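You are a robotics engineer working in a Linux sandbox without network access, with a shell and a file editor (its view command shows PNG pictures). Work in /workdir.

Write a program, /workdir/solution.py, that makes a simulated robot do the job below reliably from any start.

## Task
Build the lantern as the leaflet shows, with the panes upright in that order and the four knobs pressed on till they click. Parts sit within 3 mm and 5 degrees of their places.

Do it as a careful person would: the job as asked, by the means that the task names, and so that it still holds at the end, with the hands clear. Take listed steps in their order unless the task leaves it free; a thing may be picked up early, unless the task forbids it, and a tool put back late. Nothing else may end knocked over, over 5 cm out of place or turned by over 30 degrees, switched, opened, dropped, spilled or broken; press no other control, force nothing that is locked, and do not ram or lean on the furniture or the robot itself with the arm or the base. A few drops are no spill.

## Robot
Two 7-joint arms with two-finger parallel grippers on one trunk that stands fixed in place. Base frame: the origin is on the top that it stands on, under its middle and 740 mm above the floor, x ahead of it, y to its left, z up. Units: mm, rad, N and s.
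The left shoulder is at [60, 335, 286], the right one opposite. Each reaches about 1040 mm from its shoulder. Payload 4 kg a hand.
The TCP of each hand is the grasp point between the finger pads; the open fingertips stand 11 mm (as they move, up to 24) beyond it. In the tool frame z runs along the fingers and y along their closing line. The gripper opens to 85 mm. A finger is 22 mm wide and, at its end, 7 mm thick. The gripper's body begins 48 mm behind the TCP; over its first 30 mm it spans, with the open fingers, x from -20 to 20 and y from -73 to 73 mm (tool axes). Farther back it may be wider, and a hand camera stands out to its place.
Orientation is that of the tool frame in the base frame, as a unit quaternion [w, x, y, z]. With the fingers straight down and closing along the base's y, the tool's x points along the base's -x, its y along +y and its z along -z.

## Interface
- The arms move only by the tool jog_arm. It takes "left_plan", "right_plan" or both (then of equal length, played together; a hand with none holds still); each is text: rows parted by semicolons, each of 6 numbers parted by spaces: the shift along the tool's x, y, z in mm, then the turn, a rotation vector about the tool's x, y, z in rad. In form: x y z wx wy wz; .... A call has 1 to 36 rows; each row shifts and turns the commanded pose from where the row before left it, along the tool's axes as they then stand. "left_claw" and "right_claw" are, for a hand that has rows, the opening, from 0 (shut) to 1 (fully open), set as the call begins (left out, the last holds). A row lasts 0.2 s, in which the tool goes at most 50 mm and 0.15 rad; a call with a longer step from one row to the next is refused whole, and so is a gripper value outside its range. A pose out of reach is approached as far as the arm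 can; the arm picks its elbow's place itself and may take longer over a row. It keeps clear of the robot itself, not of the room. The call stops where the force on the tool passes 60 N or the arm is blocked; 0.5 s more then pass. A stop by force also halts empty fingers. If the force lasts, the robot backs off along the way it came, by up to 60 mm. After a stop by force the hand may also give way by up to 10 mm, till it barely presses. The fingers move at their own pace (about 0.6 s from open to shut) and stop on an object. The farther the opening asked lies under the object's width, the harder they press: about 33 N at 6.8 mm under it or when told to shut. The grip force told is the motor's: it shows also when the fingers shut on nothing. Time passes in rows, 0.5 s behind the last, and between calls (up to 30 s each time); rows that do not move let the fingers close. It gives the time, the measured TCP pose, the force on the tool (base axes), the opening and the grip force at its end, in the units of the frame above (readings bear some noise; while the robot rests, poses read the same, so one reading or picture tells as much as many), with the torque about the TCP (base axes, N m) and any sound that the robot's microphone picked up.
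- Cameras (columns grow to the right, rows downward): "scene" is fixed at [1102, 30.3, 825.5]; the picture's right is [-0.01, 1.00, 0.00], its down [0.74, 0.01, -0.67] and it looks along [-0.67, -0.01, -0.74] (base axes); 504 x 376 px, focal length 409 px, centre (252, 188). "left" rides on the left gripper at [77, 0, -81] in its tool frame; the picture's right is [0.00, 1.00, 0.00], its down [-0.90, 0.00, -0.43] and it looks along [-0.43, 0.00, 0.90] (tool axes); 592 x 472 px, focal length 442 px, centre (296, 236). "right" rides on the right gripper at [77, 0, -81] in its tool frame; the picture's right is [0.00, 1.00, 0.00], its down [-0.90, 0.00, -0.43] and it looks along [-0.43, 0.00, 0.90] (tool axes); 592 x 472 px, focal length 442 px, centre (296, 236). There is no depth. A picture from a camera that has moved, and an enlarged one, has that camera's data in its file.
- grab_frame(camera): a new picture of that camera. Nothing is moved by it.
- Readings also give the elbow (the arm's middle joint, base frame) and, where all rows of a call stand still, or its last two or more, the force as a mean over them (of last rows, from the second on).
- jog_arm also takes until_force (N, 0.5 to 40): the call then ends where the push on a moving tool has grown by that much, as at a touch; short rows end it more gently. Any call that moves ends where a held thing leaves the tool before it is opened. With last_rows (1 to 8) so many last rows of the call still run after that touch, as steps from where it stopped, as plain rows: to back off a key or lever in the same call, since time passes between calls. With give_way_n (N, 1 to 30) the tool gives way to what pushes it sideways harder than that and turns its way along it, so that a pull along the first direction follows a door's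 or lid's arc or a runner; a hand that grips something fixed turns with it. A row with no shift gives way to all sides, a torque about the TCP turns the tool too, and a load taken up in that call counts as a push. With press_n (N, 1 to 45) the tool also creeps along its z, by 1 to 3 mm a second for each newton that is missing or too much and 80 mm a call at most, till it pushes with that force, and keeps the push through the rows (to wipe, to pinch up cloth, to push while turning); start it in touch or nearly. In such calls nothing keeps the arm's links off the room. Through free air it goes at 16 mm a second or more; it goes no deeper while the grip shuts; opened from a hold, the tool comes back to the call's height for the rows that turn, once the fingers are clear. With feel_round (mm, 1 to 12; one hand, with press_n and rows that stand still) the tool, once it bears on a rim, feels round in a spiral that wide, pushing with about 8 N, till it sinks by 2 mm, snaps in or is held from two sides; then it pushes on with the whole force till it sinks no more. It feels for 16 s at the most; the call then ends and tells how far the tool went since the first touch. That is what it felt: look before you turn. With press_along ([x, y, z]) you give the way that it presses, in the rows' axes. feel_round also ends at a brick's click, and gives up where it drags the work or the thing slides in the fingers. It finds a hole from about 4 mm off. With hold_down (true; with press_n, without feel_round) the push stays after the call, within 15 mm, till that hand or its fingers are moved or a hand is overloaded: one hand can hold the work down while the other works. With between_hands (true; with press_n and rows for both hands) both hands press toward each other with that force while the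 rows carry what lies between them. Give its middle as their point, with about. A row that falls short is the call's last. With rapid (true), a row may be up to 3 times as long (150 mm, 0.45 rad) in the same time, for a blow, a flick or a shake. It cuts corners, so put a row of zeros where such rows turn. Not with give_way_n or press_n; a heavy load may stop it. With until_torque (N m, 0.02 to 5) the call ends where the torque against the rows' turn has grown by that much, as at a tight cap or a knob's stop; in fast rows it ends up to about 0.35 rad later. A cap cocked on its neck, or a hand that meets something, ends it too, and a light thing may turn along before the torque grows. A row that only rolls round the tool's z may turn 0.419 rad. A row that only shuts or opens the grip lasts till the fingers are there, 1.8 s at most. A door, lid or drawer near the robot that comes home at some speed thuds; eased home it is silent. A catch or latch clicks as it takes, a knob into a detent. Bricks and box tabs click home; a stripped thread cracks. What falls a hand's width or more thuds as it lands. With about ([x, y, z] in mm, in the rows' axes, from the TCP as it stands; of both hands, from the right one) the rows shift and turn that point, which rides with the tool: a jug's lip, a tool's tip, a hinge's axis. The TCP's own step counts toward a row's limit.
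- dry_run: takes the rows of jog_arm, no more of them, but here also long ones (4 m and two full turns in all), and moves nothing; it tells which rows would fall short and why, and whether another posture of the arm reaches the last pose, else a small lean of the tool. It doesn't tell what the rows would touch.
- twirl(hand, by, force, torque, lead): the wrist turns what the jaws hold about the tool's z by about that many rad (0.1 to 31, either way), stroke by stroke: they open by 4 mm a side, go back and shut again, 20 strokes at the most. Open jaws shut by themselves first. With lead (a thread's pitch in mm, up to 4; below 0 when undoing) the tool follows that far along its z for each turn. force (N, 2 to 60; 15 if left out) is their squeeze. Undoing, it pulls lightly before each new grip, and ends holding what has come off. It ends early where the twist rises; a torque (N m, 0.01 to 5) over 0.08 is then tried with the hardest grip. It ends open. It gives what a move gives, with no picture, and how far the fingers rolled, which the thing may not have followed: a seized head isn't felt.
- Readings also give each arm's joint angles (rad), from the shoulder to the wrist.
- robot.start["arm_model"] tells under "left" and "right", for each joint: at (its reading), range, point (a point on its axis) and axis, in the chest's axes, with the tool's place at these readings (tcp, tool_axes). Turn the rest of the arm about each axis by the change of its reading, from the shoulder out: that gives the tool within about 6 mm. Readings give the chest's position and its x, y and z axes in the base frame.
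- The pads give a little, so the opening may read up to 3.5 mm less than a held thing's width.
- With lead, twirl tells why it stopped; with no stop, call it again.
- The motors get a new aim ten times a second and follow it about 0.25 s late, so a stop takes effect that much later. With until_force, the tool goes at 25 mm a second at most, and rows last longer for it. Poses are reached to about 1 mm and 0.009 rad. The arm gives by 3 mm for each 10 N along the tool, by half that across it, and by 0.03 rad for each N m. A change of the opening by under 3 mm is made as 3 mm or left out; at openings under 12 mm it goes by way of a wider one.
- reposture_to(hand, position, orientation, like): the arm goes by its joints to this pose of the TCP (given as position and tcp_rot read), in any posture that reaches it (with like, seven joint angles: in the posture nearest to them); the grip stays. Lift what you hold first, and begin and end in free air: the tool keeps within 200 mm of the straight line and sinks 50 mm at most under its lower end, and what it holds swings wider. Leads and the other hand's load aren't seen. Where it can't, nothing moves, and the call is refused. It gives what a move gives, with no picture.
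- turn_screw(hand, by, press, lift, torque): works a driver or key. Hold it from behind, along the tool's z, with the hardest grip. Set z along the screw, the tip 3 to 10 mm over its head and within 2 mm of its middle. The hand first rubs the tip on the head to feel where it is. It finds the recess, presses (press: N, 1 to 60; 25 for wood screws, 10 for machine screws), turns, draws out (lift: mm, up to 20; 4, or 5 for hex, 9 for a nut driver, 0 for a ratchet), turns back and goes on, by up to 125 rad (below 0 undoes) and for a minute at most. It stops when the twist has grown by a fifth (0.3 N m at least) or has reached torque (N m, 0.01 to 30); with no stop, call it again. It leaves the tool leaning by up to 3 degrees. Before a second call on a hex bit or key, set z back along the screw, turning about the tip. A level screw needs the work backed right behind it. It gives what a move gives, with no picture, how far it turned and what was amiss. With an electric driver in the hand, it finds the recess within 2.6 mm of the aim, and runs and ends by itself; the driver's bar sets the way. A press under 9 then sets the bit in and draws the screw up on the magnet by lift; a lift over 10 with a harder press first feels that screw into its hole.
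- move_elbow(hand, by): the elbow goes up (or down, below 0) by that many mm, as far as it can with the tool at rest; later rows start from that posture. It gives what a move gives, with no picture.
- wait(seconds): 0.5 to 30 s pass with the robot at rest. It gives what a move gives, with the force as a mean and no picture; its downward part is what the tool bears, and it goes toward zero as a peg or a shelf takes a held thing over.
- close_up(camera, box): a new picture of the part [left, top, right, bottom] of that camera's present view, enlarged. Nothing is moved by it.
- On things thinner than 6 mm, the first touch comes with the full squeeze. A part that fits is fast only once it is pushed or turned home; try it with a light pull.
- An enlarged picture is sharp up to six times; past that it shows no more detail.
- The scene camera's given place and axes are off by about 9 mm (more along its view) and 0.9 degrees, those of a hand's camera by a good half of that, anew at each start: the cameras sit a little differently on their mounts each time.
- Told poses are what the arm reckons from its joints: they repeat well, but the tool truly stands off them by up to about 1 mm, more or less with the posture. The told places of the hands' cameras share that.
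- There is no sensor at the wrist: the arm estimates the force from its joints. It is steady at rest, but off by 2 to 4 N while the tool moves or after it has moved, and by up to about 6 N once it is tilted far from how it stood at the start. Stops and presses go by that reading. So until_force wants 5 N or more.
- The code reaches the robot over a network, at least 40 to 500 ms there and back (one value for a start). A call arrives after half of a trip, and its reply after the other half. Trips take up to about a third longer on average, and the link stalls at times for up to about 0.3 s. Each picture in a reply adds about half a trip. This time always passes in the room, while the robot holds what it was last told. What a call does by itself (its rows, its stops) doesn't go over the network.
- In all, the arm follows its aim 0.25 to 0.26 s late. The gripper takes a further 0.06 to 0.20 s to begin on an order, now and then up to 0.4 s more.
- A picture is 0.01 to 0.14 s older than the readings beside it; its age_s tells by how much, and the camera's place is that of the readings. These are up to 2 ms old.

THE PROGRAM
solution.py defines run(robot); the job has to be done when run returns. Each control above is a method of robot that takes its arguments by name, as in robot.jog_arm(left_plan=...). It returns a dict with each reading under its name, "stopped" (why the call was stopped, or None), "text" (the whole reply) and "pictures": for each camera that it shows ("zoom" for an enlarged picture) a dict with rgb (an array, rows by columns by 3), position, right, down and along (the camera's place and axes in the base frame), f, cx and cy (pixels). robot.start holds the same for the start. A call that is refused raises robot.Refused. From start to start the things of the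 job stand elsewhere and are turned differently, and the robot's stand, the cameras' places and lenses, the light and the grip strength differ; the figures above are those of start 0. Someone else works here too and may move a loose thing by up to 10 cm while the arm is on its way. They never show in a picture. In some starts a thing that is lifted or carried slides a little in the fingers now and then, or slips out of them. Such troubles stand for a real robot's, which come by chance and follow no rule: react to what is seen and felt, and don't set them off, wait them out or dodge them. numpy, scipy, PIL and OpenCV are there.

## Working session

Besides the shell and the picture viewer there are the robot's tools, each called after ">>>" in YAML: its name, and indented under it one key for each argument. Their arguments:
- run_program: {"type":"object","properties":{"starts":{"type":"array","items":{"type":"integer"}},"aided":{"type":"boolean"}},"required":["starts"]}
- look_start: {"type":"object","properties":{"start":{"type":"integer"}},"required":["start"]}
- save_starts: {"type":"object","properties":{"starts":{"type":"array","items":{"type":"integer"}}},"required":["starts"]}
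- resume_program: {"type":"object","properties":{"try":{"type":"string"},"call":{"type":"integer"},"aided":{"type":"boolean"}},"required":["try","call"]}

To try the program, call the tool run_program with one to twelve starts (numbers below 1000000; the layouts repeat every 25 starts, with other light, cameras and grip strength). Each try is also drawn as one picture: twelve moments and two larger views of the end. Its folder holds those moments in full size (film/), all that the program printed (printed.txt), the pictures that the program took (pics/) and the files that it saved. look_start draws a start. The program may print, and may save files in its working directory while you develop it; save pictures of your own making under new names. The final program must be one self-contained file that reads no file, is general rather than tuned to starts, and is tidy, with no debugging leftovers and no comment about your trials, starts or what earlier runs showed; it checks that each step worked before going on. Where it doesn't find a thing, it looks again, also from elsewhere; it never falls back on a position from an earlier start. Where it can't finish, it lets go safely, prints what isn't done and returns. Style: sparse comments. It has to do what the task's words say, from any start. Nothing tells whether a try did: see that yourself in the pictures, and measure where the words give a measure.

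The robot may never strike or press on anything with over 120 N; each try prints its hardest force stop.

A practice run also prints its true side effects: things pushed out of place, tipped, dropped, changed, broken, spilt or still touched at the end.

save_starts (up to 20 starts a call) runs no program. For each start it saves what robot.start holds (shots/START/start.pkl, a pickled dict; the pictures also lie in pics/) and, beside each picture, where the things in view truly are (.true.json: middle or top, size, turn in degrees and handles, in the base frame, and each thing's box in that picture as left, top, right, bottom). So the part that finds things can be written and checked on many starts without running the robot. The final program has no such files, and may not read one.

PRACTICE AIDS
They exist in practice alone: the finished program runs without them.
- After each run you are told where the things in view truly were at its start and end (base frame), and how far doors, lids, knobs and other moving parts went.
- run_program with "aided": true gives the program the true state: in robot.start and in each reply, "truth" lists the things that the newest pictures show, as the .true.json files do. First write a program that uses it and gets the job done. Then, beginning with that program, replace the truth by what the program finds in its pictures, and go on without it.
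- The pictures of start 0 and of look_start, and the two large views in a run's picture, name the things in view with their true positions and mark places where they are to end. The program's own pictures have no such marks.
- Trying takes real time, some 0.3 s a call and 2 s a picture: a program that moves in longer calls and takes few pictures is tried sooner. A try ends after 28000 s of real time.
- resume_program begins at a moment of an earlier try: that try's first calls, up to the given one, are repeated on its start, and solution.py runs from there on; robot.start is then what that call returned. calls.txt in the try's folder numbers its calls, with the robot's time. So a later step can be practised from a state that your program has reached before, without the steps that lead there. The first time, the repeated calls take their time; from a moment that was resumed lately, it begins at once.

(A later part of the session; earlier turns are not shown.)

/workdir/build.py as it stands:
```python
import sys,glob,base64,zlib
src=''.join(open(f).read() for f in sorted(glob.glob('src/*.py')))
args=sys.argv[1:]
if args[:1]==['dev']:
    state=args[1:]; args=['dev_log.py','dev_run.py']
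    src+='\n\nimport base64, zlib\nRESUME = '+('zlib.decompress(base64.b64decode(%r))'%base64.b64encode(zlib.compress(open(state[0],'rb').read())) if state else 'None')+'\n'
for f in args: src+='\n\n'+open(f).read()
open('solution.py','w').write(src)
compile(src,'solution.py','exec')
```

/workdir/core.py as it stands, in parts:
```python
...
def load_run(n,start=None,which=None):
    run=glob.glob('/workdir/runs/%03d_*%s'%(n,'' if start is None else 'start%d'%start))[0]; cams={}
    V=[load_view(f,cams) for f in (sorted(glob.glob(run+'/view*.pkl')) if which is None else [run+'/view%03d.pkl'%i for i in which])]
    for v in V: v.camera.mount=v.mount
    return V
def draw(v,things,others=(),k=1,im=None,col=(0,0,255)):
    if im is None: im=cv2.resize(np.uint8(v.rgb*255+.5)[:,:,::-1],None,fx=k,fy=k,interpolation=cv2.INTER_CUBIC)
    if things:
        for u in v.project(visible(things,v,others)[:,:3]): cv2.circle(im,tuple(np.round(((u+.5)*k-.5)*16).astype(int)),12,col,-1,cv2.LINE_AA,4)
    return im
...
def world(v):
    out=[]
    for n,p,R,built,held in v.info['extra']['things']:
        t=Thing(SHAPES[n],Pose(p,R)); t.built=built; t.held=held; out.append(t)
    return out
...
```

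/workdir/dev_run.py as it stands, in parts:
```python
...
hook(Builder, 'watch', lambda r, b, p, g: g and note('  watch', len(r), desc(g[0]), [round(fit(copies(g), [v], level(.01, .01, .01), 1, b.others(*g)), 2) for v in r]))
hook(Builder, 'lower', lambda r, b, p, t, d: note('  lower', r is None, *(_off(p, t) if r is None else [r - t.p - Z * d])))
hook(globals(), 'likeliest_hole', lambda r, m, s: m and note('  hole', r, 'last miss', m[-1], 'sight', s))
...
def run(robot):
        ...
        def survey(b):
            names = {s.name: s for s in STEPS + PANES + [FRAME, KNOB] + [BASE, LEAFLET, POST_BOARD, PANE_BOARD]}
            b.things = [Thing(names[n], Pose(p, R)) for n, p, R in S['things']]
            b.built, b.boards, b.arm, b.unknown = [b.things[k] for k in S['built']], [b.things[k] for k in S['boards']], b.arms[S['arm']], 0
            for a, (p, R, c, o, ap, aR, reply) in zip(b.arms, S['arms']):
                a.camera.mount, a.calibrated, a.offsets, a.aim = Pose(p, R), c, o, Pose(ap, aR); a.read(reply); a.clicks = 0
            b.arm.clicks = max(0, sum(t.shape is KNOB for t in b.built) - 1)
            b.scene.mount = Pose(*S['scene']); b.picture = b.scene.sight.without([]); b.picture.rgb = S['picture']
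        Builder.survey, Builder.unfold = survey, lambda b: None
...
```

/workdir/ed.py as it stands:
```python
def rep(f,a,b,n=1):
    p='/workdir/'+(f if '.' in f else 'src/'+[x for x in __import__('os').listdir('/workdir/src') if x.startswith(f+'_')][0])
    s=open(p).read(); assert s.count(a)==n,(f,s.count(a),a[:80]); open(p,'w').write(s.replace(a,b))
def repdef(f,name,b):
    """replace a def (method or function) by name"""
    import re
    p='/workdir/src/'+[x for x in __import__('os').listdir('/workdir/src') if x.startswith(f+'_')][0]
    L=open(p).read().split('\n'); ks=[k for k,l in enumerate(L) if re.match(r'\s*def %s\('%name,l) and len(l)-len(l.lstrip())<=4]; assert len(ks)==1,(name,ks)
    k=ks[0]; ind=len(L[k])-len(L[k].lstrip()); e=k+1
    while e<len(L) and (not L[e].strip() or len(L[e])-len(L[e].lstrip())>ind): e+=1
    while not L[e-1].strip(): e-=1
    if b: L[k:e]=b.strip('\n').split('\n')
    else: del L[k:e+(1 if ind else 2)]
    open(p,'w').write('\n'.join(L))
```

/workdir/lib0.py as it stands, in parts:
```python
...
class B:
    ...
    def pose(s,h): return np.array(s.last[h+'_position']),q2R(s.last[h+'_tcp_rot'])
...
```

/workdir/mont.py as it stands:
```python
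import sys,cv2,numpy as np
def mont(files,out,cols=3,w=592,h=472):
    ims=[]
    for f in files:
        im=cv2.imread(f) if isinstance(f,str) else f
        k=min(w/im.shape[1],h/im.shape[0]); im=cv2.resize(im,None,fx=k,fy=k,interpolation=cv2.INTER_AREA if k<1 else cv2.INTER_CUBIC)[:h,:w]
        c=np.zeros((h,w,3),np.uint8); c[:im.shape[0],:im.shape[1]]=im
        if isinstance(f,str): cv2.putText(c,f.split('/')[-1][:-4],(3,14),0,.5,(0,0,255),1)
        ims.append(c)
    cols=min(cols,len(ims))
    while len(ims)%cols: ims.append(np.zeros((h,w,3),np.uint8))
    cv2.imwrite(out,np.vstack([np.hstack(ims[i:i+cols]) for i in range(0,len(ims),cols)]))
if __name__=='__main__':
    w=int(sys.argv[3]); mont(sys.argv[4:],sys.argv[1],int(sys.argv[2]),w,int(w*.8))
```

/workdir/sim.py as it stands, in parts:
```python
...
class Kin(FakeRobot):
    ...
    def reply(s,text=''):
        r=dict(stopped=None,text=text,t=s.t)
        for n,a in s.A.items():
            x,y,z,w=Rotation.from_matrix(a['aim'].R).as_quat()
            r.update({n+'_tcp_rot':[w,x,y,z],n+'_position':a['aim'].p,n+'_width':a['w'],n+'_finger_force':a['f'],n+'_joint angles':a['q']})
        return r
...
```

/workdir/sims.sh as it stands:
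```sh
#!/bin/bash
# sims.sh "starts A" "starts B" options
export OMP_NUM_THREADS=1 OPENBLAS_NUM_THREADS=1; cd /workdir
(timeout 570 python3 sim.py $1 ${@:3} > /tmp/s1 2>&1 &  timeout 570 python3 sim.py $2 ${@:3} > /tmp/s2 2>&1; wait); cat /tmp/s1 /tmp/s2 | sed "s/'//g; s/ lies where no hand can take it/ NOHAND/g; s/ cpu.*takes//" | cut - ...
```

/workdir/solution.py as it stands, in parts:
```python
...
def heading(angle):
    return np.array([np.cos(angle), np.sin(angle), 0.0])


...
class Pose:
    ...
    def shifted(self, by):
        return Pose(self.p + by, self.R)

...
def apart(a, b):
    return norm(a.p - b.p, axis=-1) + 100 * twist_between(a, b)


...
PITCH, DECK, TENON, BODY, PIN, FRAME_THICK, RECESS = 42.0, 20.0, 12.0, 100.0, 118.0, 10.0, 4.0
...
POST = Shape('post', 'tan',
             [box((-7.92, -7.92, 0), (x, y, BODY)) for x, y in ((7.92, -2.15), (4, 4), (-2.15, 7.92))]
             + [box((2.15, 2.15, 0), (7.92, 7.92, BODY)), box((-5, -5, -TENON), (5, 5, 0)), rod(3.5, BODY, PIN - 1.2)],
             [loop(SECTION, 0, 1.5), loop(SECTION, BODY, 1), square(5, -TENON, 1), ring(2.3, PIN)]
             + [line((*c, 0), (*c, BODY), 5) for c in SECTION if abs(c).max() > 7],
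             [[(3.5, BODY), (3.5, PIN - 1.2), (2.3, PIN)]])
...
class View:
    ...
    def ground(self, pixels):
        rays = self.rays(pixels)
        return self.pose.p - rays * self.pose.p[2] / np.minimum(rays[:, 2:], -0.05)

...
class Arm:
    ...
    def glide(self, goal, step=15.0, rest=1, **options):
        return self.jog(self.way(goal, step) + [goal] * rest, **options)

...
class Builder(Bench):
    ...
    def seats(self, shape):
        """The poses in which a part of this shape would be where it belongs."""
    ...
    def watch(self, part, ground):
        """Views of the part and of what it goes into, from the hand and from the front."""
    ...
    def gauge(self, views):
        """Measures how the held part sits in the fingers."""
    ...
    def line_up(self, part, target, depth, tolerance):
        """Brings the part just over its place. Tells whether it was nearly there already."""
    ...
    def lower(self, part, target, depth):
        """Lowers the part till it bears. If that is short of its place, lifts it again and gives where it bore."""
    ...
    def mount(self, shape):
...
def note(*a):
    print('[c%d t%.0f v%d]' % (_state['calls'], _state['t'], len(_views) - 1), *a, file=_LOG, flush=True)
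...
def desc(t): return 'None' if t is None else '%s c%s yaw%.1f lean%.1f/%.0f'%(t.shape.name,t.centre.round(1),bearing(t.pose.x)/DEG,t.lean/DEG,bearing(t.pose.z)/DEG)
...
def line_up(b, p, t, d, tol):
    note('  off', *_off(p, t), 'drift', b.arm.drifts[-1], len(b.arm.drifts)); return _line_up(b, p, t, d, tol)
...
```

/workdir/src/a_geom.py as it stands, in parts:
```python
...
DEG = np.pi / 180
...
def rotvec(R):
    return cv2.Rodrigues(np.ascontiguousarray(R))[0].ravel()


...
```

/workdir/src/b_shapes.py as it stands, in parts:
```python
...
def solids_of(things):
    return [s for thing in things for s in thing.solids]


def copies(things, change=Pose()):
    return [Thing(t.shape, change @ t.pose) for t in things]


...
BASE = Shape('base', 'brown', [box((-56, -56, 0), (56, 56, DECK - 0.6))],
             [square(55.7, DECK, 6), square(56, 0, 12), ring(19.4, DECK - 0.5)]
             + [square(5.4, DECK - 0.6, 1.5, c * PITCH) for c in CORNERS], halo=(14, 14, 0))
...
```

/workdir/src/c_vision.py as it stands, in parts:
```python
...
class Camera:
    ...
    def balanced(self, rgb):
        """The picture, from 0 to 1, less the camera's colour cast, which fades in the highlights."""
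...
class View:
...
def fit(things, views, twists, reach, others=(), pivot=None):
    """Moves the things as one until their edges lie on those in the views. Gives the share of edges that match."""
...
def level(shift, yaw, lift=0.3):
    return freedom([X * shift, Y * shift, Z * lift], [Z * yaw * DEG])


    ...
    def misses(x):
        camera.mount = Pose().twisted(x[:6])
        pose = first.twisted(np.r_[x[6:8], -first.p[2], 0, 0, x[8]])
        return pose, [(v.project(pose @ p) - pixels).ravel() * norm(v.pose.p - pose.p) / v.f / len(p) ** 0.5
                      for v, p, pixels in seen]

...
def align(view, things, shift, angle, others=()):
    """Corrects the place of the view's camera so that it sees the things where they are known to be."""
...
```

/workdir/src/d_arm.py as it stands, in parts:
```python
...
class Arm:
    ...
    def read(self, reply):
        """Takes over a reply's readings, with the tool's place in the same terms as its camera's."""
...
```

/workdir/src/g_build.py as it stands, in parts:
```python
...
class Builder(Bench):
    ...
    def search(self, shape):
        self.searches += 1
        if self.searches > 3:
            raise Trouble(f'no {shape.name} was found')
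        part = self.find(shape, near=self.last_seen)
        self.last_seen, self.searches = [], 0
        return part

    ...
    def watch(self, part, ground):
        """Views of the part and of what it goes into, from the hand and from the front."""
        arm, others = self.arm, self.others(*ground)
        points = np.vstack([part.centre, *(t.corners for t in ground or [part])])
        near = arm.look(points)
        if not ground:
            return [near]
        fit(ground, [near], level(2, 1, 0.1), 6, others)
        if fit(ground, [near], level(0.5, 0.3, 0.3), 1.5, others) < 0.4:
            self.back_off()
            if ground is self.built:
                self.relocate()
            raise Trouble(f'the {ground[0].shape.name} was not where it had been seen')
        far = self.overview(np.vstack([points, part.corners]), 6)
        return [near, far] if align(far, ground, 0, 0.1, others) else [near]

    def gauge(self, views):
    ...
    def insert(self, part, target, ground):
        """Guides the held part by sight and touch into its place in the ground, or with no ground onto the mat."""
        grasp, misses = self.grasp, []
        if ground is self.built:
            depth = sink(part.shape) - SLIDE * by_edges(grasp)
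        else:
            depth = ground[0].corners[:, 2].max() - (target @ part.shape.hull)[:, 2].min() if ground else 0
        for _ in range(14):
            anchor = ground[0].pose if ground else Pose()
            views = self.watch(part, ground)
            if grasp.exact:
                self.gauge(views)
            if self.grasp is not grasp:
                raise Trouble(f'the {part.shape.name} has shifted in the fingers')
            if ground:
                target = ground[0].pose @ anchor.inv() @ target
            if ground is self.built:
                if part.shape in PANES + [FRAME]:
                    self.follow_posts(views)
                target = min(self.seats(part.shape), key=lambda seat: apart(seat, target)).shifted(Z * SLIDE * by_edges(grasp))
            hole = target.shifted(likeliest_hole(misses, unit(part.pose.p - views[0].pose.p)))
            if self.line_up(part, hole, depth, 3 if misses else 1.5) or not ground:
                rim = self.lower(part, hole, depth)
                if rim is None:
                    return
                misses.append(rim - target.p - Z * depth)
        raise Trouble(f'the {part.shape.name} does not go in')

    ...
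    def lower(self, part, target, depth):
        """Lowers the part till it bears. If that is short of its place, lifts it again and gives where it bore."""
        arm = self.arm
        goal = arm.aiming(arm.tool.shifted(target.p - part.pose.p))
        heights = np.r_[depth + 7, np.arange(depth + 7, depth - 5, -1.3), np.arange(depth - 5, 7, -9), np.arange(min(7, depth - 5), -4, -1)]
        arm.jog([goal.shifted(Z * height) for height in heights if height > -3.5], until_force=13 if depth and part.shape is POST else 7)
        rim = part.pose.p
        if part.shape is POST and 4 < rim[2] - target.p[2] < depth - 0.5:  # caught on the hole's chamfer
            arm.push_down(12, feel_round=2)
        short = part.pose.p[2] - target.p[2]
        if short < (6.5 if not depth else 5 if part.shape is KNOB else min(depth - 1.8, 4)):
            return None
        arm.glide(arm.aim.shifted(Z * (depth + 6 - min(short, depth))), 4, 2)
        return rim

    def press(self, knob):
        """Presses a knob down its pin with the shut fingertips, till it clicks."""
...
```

>>> resume_program:
  try: "029_start56"
  call: 108

```text
start 56: the program ran to its end; ended at 753 s after 197 calls; force stops 0; side effects: none; picture: runs/031_start56/film.png
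truly, at the start (base frame, mm): lantern base middle [439.0, 55.0, 10.0], turned 22.0 degrees; battery tealight middle [362.0, -160.0, 34.0], turned -72.0 degrees; lantern post middle [146.0, -115.0, 69.0], turned 45.0 degrees; lantern post middle [183.0, -79.0, 69.0], turned 45.0 degrees; lantern post middle [220.0, -42.0, 69.0], turned 45.0 degrees; lantern post middle [257.0, -5.0, 69.0], turned 45.0 degrees; blossom pane middle [569.0, 221.0, 59.0], turned 42.0 degrees; sun pane middle [646.0, 135.0, 59.0], turned 42.0 degrees; leaf pane middle [530.0, 264.0, 59.0], turned 42.0 degrees; snowflake pane middle [607.0, 178.0, 59.0], turned 42.0 degrees; lantern frame middle [758.0, 343.0, 11.0], turned -45.0 degrees; lantern knob middle [326.0, -285.0, 9.0], turned 47.0 degrees; lantern knob middle [196.0, -155.0, 27.0], turned 134.0 degrees; lantern knob middle [79.0, -123.0, 11.0], turned 48.0 degrees; lantern knob middle [216.0, -93.0, 27.0], turned 137.0 degrees; lantern leaflet middle [229.0, 217.0, 133.0], turned 45.0 degrees
truly, at the end (base frame, mm): lantern base middle [439.0, 55.0, 10.0], turned 22.0 degrees; battery tealight middle [439.0, 55.0, 33.0], turned -59.0 degrees; lantern post middle [146.0, -115.0, 69.0], turned 45.0 degrees; lantern post middle [183.0, -79.0, 69.0], turned 45.0 degrees; lantern post middle [220.0, -42.0, 69.0], turned 45.0 degrees; lantern post middle [415.0, 1.0, 73.0], turned 22.0 degrees; blossom pane middle [569.0, 221.0, 59.0], turned 42.0 degrees; sun pane middle [646.0, 135.0, 59.0], turned 42.0 degrees; leaf pane middle [530.0, 264.0, 59.0], turned 42.0 degrees; snowflake pane middle [607.0, 178.0, 59.0], turned 42.0 degrees; lantern frame middle [758.0, 343.0, 11.0], turned -45.0 degrees; lantern knob middle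 [326.0, -285.0, 9.0], turned 47.0 degrees; lantern knob middle [196.0, -155.0, 27.0], turned 134.0 degrees; lantern knob middle [79.0, -123.0, 11.0], turned 48.0 degrees; lantern knob middle [216.0, -93.0, 27.0], turned 138.0 degrees
Not done: No points given. Still to be mounted: post, post, post, blossom pane, sun pane, leaf pane, snowflake pane, frame, knob, knob, knob, knob.
```

```bash
cd /workdir; d=$(ls -d runs/* | tail -1); echo $d; grep 'lower\|pressed\|jog_arm\|PUT\|TROUBLE\|watch' $d/log.txt | cut -c1-330 | head -50
```

```text
runs/031_start56
[c302 t736 v47] TROUBLE No points given
```

```bash
cd /workdir && python3 - <<'E'
from ed import *
rep('dev_run.py',"b.picture.rgb = S['picture']","b.picture.rgb = b.scene.balanced(S['picture']) if S['picture'].dtype == np.uint8 else S['picture']")
open('dev_run.py','a').write('''_persist = Builder.persist
def persist(b, step, tries):
    def logged():
        try: return step()
        except Trouble: raise
        except Exception:
            import traceback; note('TROUBLE EXC', traceback.format_exc()[-900:].replace(chr(10), ' | ')); raise
    return _persist(b, logged, tries)
Builder.persist = persist
''')
E
python3 build.py dev runs/029_start56/state0108.pkl; cat only_posts.txt >> solution.py
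```

```text
(no output)
```

>>> resume_program:
  try: "029_start56"
  call: 108

```text
start 56: the program ran to its end; ended at 493 s after 112 calls; force stops 0; side effects: none; picture: runs/032_start56/film.png
truly, at the start (base frame, mm): lantern base middle [439.0, 55.0, 10.0], turned 22.0 degrees; battery tealight middle [362.0, -160.0, 34.0], turned -72.0 degrees; lantern post middle [146.0, -115.0, 69.0], turned 45.0 degrees; lantern post middle [183.0, -79.0, 69.0], turned 45.0 degrees; lantern post middle [220.0, -42.0, 69.0], turned 45.0 degrees; lantern post middle [257.0, -5.0, 69.0], turned 45.0 degrees; blossom pane middle [569.0, 221.0, 59.0], turned 42.0 degrees; sun pane middle [646.0, 135.0, 59.0], turned 42.0 degrees; leaf pane middle [530.0, 264.0, 59.0], turned 42.0 degrees; snowflake pane middle [607.0, 178.0, 59.0], turned 42.0 degrees; lantern frame middle [758.0, 343.0, 11.0], turned -45.0 degrees; lantern knob middle [326.0, -285.0, 9.0], turned 47.0 degrees; lantern knob middle [196.0, -155.0, 27.0], turned 134.0 degrees; lantern knob middle [79.0, -123.0, 11.0], turned 48.0 degrees; lantern knob middle [216.0, -93.0, 27.0], turned 137.0 degrees; lantern leaflet middle [229.0, 217.0, 133.0], turned 45.0 degrees
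truly, at the end (base frame, mm): lantern base middle [438.0, 56.0, 10.0], turned 22.0 degrees; battery tealight middle [439.0, 55.0, 33.0], turned -59.0 degrees; lantern post middle [462.0, 110.0, 73.0], turned -159.0 degrees; lantern post middle [384.0, 79.0, 73.0], turned -69.0 degrees; lantern post middle [493.0, 32.0, 73.0], turned 112.0 degrees; lantern post middle [415.0, 1.0, 73.0], turned 22.0 degrees; blossom pane middle [569.0, 221.0, 59.0], turned 42.0 degrees; sun pane middle [646.0, 135.0, 59.0], turned 42.0 degrees; leaf pane middle [530.0, 264.0, 59.0], turned 42.0 degrees; snowflake pane middle [607.0, 178.0, 59.0], turned 42.0 degrees; lantern frame middle [758.0, 343.0, 11.0], turned -45.0 degrees; lantern knob middle [326.0, -285.0, 9.0], turned 47.0 degrees; lantern knob middle [196.0, -155.0, 27.0], turned 134.0 degrees; lantern knob middle [79.0, -123.0, 11.0], turned 48.0 degrees; lantern knob middle [216.0, -93.0, 27.0], turned 138.0 degrees
The lantern is built.
```

```bash
cd /workdir && d=$(ls -d runs/* | tail -1); echo $d; grep 'lower\|pressed\|jog_arm\|PUT\|TROUBLE\|watch' $d/log.txt | cut -c1-330 | head -50
```

```text
runs/032_start56
[c133 t276 v5]   watch 2 base c[438.3  55.    9.9] yaw111.9 lean0.0/0 [0.7, 0.77]
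[c137 t288 v7]   watch 2 base c[438.7  55.3  10.1] yaw111.9 lean0.0/0 [0.73, 0.73]
[c138 t295 v7]   lower True [ 0.46 -0.21  0.11] [-0.08  0.22 -0.83]
[c142 t300 v9]   watch 2 base c[438.6  55.3  10.1] yaw112.0 lean0.0/0 [0.7, 0.73]
[c142 t300 v9] PUT True post c[493.2  32.7  72.5] yaw111.6 lean0.2/-77 [ 0.8  -0.18 -0.34] [-0.03 -0.22 -0.48]
[c167 t344 v15]   watch 2 base c[438.8  55.5  10. ] yaw112.0 lean0.0/0 [0.67, 0.73]
[c171 t356 v17]   watch 2 base c[438.2  55.4  10.1] yaw111.9 lean0.0/0 [0.7, 0.73]
[c172 t363 v17]     jog_arm stopped in row 17 (right hand): touch []
[c173 t381 v17]     jog_arm None ['the right tool went since the first touch: [-0.1, 0.9, 0.0]']
[c173 t381 v17]   pressed 12 [383.28  80.85 109.52] [-1.2, -2.8, 10.3] 16.0
[c173 t381 v17]   lower True [-1.16  0.37  0.49] [ 0.07 -0.63 -0.29]
[c177 t386 v19]   watch 2 base c[437.8  55.8  10.1] yaw111.9 lean0.0/0 [0.66, 0.72]
[c177 t386 v19] PUT True post c[383.2  79.1  73. ] yaw-68.3 lean0.2/-102 [-0.12  0.06  0.18] [ 0.12  0.18 -0.14]
[c206 t453 v25]   watch 2 base c[438.1  55.8   9.9] yaw112.0 lean0.0/0 [0.63, 0.72]
[c210 t465 v27]   watch 2 base c[437.9  56.1  10.1] yaw112.0 lean0.0/0 [0.76, 0.74]
[c211 t472 v27]   lower True [-0.02  0.46  0.72] [ 0.39 -0.27 -0.76]
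[c215 t477 v29]   watch 2 base c[437.8  55.7  10.3] yaw112.0 lean0.0/0 [0.74, 0.73]
[c215 t477 v29] PUT True post c[461.3 110.3  72.9] yaw-159.1 lean0.1/77 [-0.07  0.3  -0.08] [ 0.09 -0.06 -1.1 ]
```

```bash
cd /workdir && python3 build.py dev runs/029_start56/state0108.pkl; cat >> solution.py <<'E'

def build(b): b.mount(POST)
Builder.build = build
_insert, _push = Builder.insert, Arm.push_down
MODE = ['feel']
def push_down(a, force, path=None, **o):
    z = a.tool.p.copy()
    if MODE[0] == 'feel': _push(a, force, path, **o)
    elif MODE[0] == 'plain': _push(a, force, [a.aim] * 12)
    else: _push(a, force, [a.aim.shifted(1.2 * np.sin(k / 24 * np.pi) ** .5 * heading(k * np.pi / 6)) for k in range(1, 25)])
    note('TEST push', MODE[0], a.tool.p - z, a.reply['right_wrist_force'])
Arm.push_down = push_down
def insert(b, part, target, ground):
    for k in range(6):
        for MODE[0] in ('feel', 'circle', 'plain'):
            for _ in range(4):
                b.gauge(b.watch(part, ground))
                target = min(b.seats(POST), key=lambda seat: apart(seat, target))
                hole = target.shifted(1.5 * heading(k * np.pi / 3))
                if b.line_up(part, hole, TENON, 3): break
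            rim = b.lower(part, hole, TENON)
            note('TEST', k * 60, MODE[0], rim is None, desc(ground[0]))
            if rim is None: b.arm.glide(b.arm.aim.shifted(Z * 19), 2, 2)
    MODE[0] = 'circle'
    _insert(b, part, target, ground)
Builder.insert = insert
E
```

```text
(no output)
```

>>> resume_program:
  try: "029_start56"
  call: 108

```text
start 56: the program ran to its end; ended at 580 s after 150 calls; force stops 0; side effects: none; picture: runs/033_start56/film.png
truly, at the start (base frame, mm): lantern base middle [439.0, 55.0, 10.0], turned 22.0 degrees; battery tealight middle [362.0, -160.0, 34.0], turned -72.0 degrees; lantern post middle [146.0, -115.0, 69.0], turned 45.0 degrees; lantern post middle [183.0, -79.0, 69.0], turned 45.0 degrees; lantern post middle [220.0, -42.0, 69.0], turned 45.0 degrees; lantern post middle [257.0, -5.0, 69.0], turned 45.0 degrees; blossom pane middle [569.0, 221.0, 59.0], turned 42.0 degrees; sun pane middle [646.0, 135.0, 59.0], turned 42.0 degrees; leaf pane middle [530.0, 264.0, 59.0], turned 42.0 degrees; snowflake pane middle [607.0, 178.0, 59.0], turned 42.0 degrees; lantern frame middle [758.0, 343.0, 11.0], turned -45.0 degrees; lantern knob middle [326.0, -285.0, 9.0], turned 47.0 degrees; lantern knob middle [196.0, -155.0, 27.0], turned 134.0 degrees; lantern knob middle [79.0, -123.0, 11.0], turned 48.0 degrees; lantern knob middle [216.0, -93.0, 27.0], turned 137.0 degrees; lantern leaflet middle [229.0, 217.0, 133.0], turned 45.0 degrees
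truly, at the end (base frame, mm): lantern base middle [438.0, 47.0, 10.0], turned 18.0 degrees; battery tealight middle [437.0, 47.0, 33.0], turned -63.0 degrees; lantern post middle [146.0, -116.0, 69.0], turned 45.0 degrees; lantern post middle [183.0, -79.0, 69.0], turned 45.0 degrees; lantern post middle [490.0, 20.0, 73.0], turned 109.0 degrees; lantern post middle [410.0, -5.0, 73.0], turned 18.0 degrees; blossom pane middle [569.0, 221.0, 59.0], turned 42.0 degrees; sun pane middle [646.0, 135.0, 59.0], turned 42.0 degrees; leaf pane middle [530.0, 264.0, 59.0], turned 42.0 degrees; snowflake pane middle [607.0, 178.0, 59.0], turned 42.0 degrees; lantern frame middle [758.0, 343.0, 11.0], turned -45.0 degrees; lantern knob middle [326.0, -285.0, 9.0], turned 47.0 degrees; lantern knob middle [196.0, -155.0, 27.0], turned 134.0 degrees; lantern knob middle [79.0, -123.0, 11.0], turned 48.0 degrees; lantern knob middle [215.0, -93.0, 27.0], turned 138.0 degrees
The lantern is built.
```

```bash
cd /workdir && d=$(ls -d runs/* | tail -1); echo $d; grep 'TEST\|TROUBLE\|went since\|stopped in' $d/log.txt | cut -d']' -f2- | sed 's/ (right hand): touch \[\]//; s/the right tool went since the first touch//; s/lean0.0.0//' | cut -c1-200 | head -70
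```

```text
runs/033_start56
     jog_arm stopped in row 18
     jog_arm stopped in row 6 (right hand): it sank and bears again, or is held from two sides; the commanded pose is now the measured one [': [-0.9, -1.7, -10.2]']
 TEST push feel [-0.4 -2.2 -9.8] [0.9, -0.1, 1.6]
 TEST 0 feel True base c[438.5  55.2  10.1] yaw111.9 
     jog_arm stopped in row 16
 TEST push circle [  0.4  -0.8 -10.5] [-4.2, -0.6, 11.0]
 TEST 0 circle True base c[439.4  53.7  10.2] yaw110.6 
     jog_arm stopped in row 17
 TEST push plain [ 0.   0.3 -0.2] [-2.7, 2.9, 11.0]
 TEST 0 plain False base c[441.3  52.9  10.2] yaw110.9 
     jog_arm stopped in row 17
     jog_arm stopped in row 6 (right hand): it sank and bears again, or is held from two sides; the commanded pose is now the measured one [': [1.3, -2.2, -10.3]']
 TEST push feel [  1.4  -2.1 -10.4] [-1.4, 0.2, 4.4]
 TEST 60 feel True base c[442.3  52.6   9.9] yaw111.2 
     jog_arm stopped in row 15
 TEST push circle [ 0.3  0.8 -0.5] [-2.5, -1.0, 12.7]
 TEST 60 circle False base c[443.1  51.7  10. ] yaw111.0 
     jog_arm stopped in row 17
 TEST push plain [ 0.   0.3 -0.1] [-3.1, -0.4, 10.9]
 TEST 60 plain False base c[443.4  51.3  10.2] yaw111.2 
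     jog_arm stopped in row 17
     jog_arm stopped in row 6 (right hand): it sank and bears again, or is held from two sides; the commanded pose is now the measured one [': [0.2, -2.4, -10.0]']
 TEST push feel [ 0.2 -2.4 -9.8] [0.2, 0.5, 2.4]
 TEST 120 feel True base c[443.4  51.6  10.1] yaw111.4 
     jog_arm stopped in row 17
 TEST push circle [ 0.4  0.7 -9.9] [-1.4, -1.5, 11.7]
 TEST 120 circle True base c[443.5  50.9  10. ] yaw111.0 
 TEST 120 plain True base c[442.7  51.1  10.1] yaw111.6 
 TEST 180 feel True base c[441.6  51.8  10.1] yaw111.9 
 TEST 180 circle True base c[440.3  51.6  10.2] yaw111.3 
     jog_arm stopped in row 22
 TEST 180 plain True base c[438.3  51.8  10. ] yaw110.8 
 TEST 240 feel True base c[436.8  51.8  10. ] yaw110.6 
 TEST 240 circle True base c[436.1  51.3  10. ] yaw109.9 
 TEST 240 plain True base c[436.1  50.3  10.2] yaw109.3 
     jog_arm stopped in row 15
     jog_arm stopped in row 6 (right hand): it sank and bears again, or is held from two sides; the commanded pose is now the measured one [': [-1.5, 0.5, -10.3]']
 TEST push feel [ -1.5   0.4 -10.1] [-1.0, -0.1, 2.1]
 TEST 300 feel True base c[435.6  49.4  10.2] yaw108.3 
     jog_arm stopped in row 18
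 TEST push circle [ -0.3  -0.6 -10.1] [-4.8, 0.9, 12.4]
 TEST 300 circle True base c[435.2  49.1  10.4] yaw107.9 
     jog_arm stopped in row 18
 TEST push plain [  0.6  -0.3 -10.2] [-3.1, -0.7, 12.0]
 TEST 300 plain True base c[435.8  47.9  10.3] yaw107.6 
     jog_arm stopped in row 17
 TEST push circle [ 0.4  0.6 -9.3] [-3.0, 0.9, 11.7]
```

```bash
cd /workdir && python3 - <<'E'
from ed import *
rep('g','''        rim = part.pose.p
        if part.shape is POST and 4 < rim[2] - target.p[2] < depth - 0.5:''','''        if part.shape is POST and 4 < part.pose.p[2] - target.p[2] < depth - 0.5:''')
rep('g','''4, 2)
        return rim
''','''4, 2)
        return short
''')
rep('g','lifts it again and gives where it bore','lifts it again and gives how far short')
rep('g','''                rim = self.lower(part, hole, depth)
                if rim is None:
                    return
                misses.append(rim - target.p - Z * depth)''','''                short = self.lower(part, hole, depth)
                if short is None:
                    return
                misses.append(hole.p - target.p + Z * (short - depth))''')
rep('dev_run.py','[r - t.p - Z * d]','[np.array([0, 0, r - d])]')
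E
cat > tq.py <<'E'
import glob,re,sys,collections,numpy as np
D=collections.defaultdict(list)
for f in sorted(sum((glob.glob('runs/%03d_*/log.txt'%int(n)) for n in sys.argv[1:]),[])):
    last=None; tag=f[5:8]+'/'+f.split('start')[1].split('/')[0]
    for l in open(f):
        w=l.split('] ',1)[-1].strip()
        if w.startswith('likeliest') and 'None' not in w: last=[float(x) for x in w.split()[-2:]]
        if w.startswith('inspect True') and last: D[w.split(' c[')[0][13:].split()[-1]].append((*last,tag)); last=None
        if w.startswith('calibrate') and 'None' not in w[:16]: D['calib'].append((-max(map(float,w.split('[')[1].split(']')[0].split())),len(w.split('[')[1].split(']')[0].split()),tag))
        if w.startswith('watch'): D['watch'].append((float(w.split('[')[-1].split(',')[0].strip(']')),1,tag))
        if w.startswith('gauge'): D['gauge'].append((float(w.split()[2]),1,tag))
for k,v in D.items(): print(k,len(v),'med %.2f'%np.median([x[0] for x in v]),'low share',*['%.2f@%s'%(x[0],x[2]) for x in sorted(v)[:4]],'| low fill',*['%.2f@%s'%x[1:] for x in sorted(v,key=lambda x:x[1])[:3]])
E
python3 tq.py 23 24 25 29
```

```text
calib 128 med -0.25 low share -0.59@029/1013 -0.59@029/1013 -0.52@025/155 -0.52@025/155 | low fill 6.00@023/117 6.00@023/117 6.00@023/119
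rack 88 med 0.68 low share 0.56@025/161 0.59@024/143 0.60@023/123 0.60@025/158 | low fill 0.31@024/149 0.50@029/167 0.54@024/142
tealight 65 med 0.65 low share 0.43@023/123 0.44@023/123 0.45@023/123 0.46@023/123 | low fill 0.54@023/123 0.54@023/123 0.62@023/123
watch 2571 med 0.71 low share 0.41@023/117 0.42@023/22 0.42@024/150 0.44@024/144 | low fill 1.00@023/117 1.00@023/117 1.00@023/117
gauge 1665 med 0.80 low share 0.47@024/143 0.49@024/150 0.51@024/143 0.51@024/150 | low fill 1.00@023/117 1.00@023/117 1.00@023/117
post 183 med 0.74 low share 0.45@024/147 0.58@029/172 0.58@024/147 0.62@025/161 | low fill 0.29@024/147 0.50@024/147 0.61@023/9
pane 185 med 0.90 low share 0.45@023/119 0.48@023/119 0.66@023/119 0.66@023/119 | low fill 0.44@024/150 0.60@024/144 0.60@024/149
frame 46 med 0.88 low share 0.67@023/119 0.79@023/120 0.80@025/161 0.80@029/166 | low fill 0.22@023/2 0.35@023/123 0.42@025/160
knob 210 med 0.79 low share 0.59@029/172 0.64@023/22 0.65@023/2 0.65@024/152 | low fill 0.55@024/149 0.55@029/170 0.63@023/120
lantern 4 med 0.77 low share 0.54@023/119 0.72@024/151 0.82@025/161 0.89@025/163 | low fill 0.47@023/119 0.78@024/151 0.97@025/163
```

```bash
cd /workdir && for f in runs/02[3-9]*/log.txt; do grep -H "watch.*\[0\.4[0-9]*[],]" $f | cut -c6-130; done | awk '{print $1,$3,$5,$6,$7,$(NF-1),$NF}' | head -30
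```

```text
023_start117/log.txt:[c380 v119] 2 base c[ [0.41, 0.51]
023_start117/log.txt:[c383 v121] 2 base c[ [0.49, 0.71]
023_start117/log.txt:[c388 v123] 2 base c[ [0.46, 0.61]
023_start120/log.txt:[c372 v113] 2 base c[ [0.47, 0.75]
023_start120/log.txt:[c377 v115] 2 base c[ [0.47, 0.76]
023_start22/log.txt:[c374 v115] 2 base c[ [0.42, 0.72]
023_start9/log.txt:[c456 v135] 2 base c[ [0.47, 0.74]
024_start141/log.txt:[c357 v106] 2 base c[ [0.46, 0.74]
024_start143/log.txt:[c370 v116] 2 base c[ [0.47, 0.67]
024_start144/log.txt:[c426 v135] 2 base c[ [0.44, 0.73]
024_start145/log.txt:[c372 v117] 2 base c[ [0.49, 0.74]
024_start149/log.txt:[c377 v120] 2 base c[ [0.48, 0.73]
024_start150/log.txt:[c403 v120] 2 base c[420.2 [0.42, 0.68]
024_start150/log.txt:[c406 v122] 2 base c[420.8 [0.49, 0.59]
024_start151/log.txt:[c474 v140] 2 base c[ [0.48, 0.63]
024_start151/log.txt:[c482 v144] 2 base c[ [0.49, 0.74]
025_start156/log.txt:[c397 v123] 2 base c[439.6 [0.47, 0.68]
025_start159/log.txt:[c426 v123] 2 base c[ [0.47, 0.74]
025_start159/log.txt:[c431 v125] 2 base c[ [0.44, 0.77]
025_start161/log.txt:[c377 v116] 2 base c[ [0.49, 0.73]
029_start1013/log.txt:[c494 v152] 2 base c[390. [0.48, 0.69]
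029_start166/log.txt:[c393 v119] 2 base c[ [0.46, 0.75]
029_start166/log.txt:[c398 v121] 2 base c[ [0.46, 0.73]
029_start168/log.txt:[c381 v113] 2 base c[ [0.47, 0.73]
029_start168/log.txt:[c384 v115] 2 base c[ [0.48, 0.75]
029_start169/log.txt:[c405 v123] 2 base c[ [0.47, 0.78]
029_start172/log.txt:[c420 v124] 2 base c[ [0.49, 0.73]
029_start56/log.txt:[c448 v142] 2 base c[440. [0.48, 0.73]
```

```bash
cd /workdir && python3 - <<'E'
from core import *
ims=[]
for n,s,i in ((23,117,118),(23,22,114),(24,150,119),(25,159,124),(29,166,118),(29,1013,151)):
    v,u=load_run(n,s,[i,i+1]); v.camera.mount=v.mount; W=world(u); ims.append(draw(v,[t for t in W if t.built],solids_of([t for t in W if not t.built])))
mont(ims,'v/a.png',3,520,415)
E
```

```text
(no output)
```

View /workdir/v/a.png

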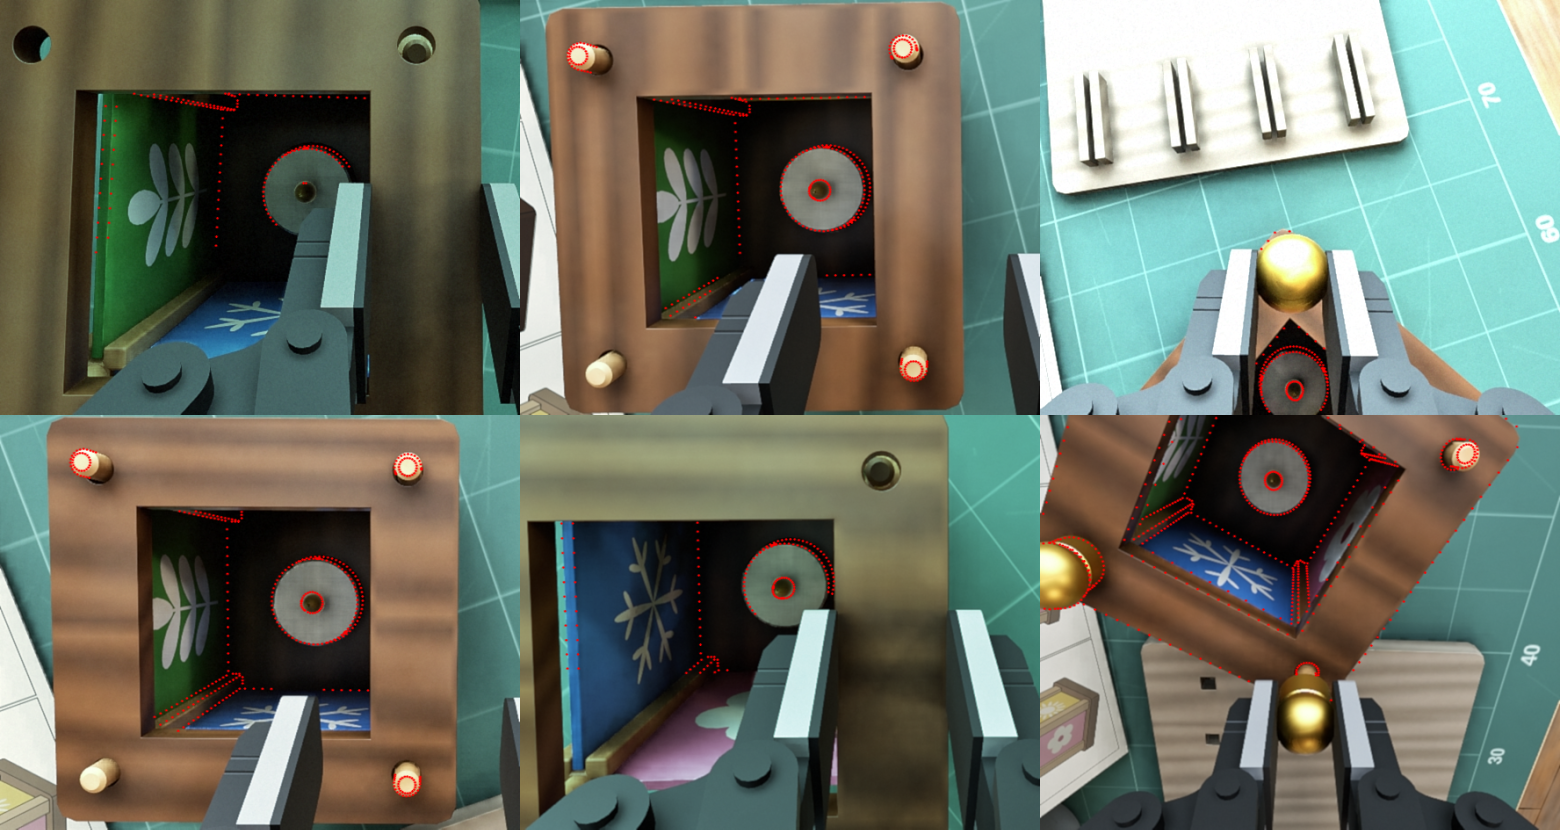

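```bash
cd /workdir && cat > ty.py <<'E'
from core import *
import re
# yaw/shift that the scene view (aligned) asks for, per watch
for n,s in [(24,150),(24,143),(24,151),(23,117),(29,166),(29,56)]:
    f=glob.glob('runs/%03d_start%d/log.txt'%(n,s))[0]; L=open(f).read().split('\n'); out=[]
    for k,l in enumerate(L):
        m=re.search(r'v(\d+)\]\s+watch 2 base',l)
        if not m: continue
        nxt=[x for x in L[k+1:k+7] if 'lower' in x or 'watch' in x]
        if not nxt or 'lower' not in nxt[0]: continue
        i=int(m[1]); near,far=load_run(n,s,[i-1,i]); W=world(far); G=[t for t in W if t.built]; G.sort(key=lambda t:t.shape is not BASE); O=solids_of([t for t in W if not t.built])
        align(far,G,0,.1,O); T=copies(G); fit(T,[far],level(.3,.7,.2),2,O); J=copies(G); fit(J,[near,far],level(.3,.7,.1),2,O)
        out.append('%s%s%+.1f/%+.1f'%([t for t in W if t.held][0].shape.name[0],'!' if 'False' in nxt[0] else '',*[rotvec(t[0].pose.R@G[0].pose.R.T)[2]/DEG for t in (T,J)]))
    print(s,*out[:30])
E
python3 ty.py
```

```text
150 t+0.1/+0.0 p+0.0/+0.0 p+0.1/+0.0 p!-0.1/-0.0 p-0.1/-0.0 p-0.2/-0.1 b+0.0/+0.0 s+0.0/+0.0 l+0.0/+0.0 s-0.0/+0.0 f+0.0/+0.0 k-0.8/-0.7 k+0.0/-0.0 k!+0.1/+0.1 k!+0.1/+0.0 k!+0.1/+0.1 k!+0.1/+0.0 k!+0.1/+0.0 k!+0.1/+0.1 k!+0.1/+0.1 k!+0.1/+0.1 k!+0.1/+0.1 k!+0.1/+0.1 k!+0.2/+0.1 k!+0.1/+0.1 k!+0.1/+0.1 k!+0.1/+0.1 k!+0.1/+0.1 k!+0.2/+0.1 k!+0.2/+0.1
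143 t+0.1/+0.0 p+0.0/+0.0 p+0.0/+0.0 p!-0.1/-0.1 p-0.1/-0.1 p+0.1/+0.0 b-0.0/-0.0 s+0.0/+0.0 l-0.1/-0.0 s!-0.1/-0.0 s-0.1/-0.0 f-0.2/-0.1 k+0.0/+0.0 k+0.1/+0.0 k!+0.1/+0.0 k-0.0/-0.0 k!-0.1/-0.1 k!-0.1/-0.0 k!-0.1/-0.0 k!-0.1/-0.0 k!-0.0/-0.0 k!-0.0/-0.0 k!-0.1/-0.1 k!-0.0/-0.0 k!-0.0/-0.0 k!-0.0/-0.0 k!-0.1/-0.0 k!-0.1/-0.1 k-0.1/-0.1
151 t-0.0/-0.0 p-0.0/-0.0 p+0.3/+0.1 p-0.0/-0.0 p+0.1/+0.1 b+0.1/+0.0 s!-0.0/-0.0 s+0.0/+0.0 l-0.0/-0.0 s+0.0/+0.0 f-0.7/-0.6 k+0.2/+0.1 k+0.1/+0.1 k!-0.0/-0.0 k!+0.0/+0.0 k!+0.0/+0.0 k!+0.0/-0.0 k!+0.0/+0.0 k!+0.0/+0.0 k!+0.0/+0.0 k!+0.0/+0.0 k!+0.0/+0.0 k+0.0/+0.0 k!+0.1/+0.0 k-0.1/-0.0
117 t+0.0/+0.0 p!-0.0/+0.0 p-0.0/-0.0 p+0.2/+0.0 p!+0.0/+0.0 p-0.0/-0.0 p-0.2/-0.0 b+0.0/+0.0 s-0.0/-0.0 l-0.0/-0.0 s-0.1/-0.0 f+0.2/+0.1 k-0.2/-0.1 k-0.4/-0.1 k!-0.1/-0.0 k-0.2/-0.1 k-0.4/-0.2
166 t-0.1/-0.0 p+0.0/+0.0 p-0.4/-0.2 p-0.3/-0.2 p-0.2/-0.1 b-0.1/-0.0 s-0.1/-0.0 l+0.0/+0.0 s-0.0/-0.0 f+0.1/+0.1 k-0.0/-0.0 k-0.2/-0.1 k-0.2/-0.1 k-0.1/-0.1
56 t-0.0/-0.0 p+0.0/+0.0 p!-0.1/-0.0 p!-0.1/-0.0 p!-0.1/-0.0 p!-0.0/-0.0 p!-0.0/-0.0 p!-0.1/-0.0 p!-0.1/-0.0 p!-0.1/-0.0 p!-0.0/-0.0 p!-0.0/-0.0 p!-0.0/-0.0 p+0.1/+0.0 p+0.0/+0.0 p-0.2/-0.2 b-0.0/-0.0 s-0.1/-0.0 l-0.1/-0.0 s!-0.0/-0.0 s+0.0/+0.0 f+0.0/+0.0 k-0.1/-0.1 k+0.0/+0.0 k-0.2/-0.2 k-0.1/-0.1
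```

```bash
cd /workdir && python3 - <<'E'
from ed import *
rep('g','''        return [near, far] if align(far, ground, 0, 0.1, others) else [near]
''','''        if not align(far, ground, 0, 0.1, others):
            return [near]
        fit(ground, [near, far], level(0.3, 0.5, 0.1), 1.5, others)
        return [near, far]
''')
E
python3 build.py dev && rm -rf src_bak10 && cp -r src src_bak10; timeout 300 ./sims.sh "7" "18"; df -h /workdir | tail -1
```

```text
7 ok t722 14 {str1.4: 2}
18 ok t621 14 {}
/dev/vda        252G   17G   66G  20% /
```

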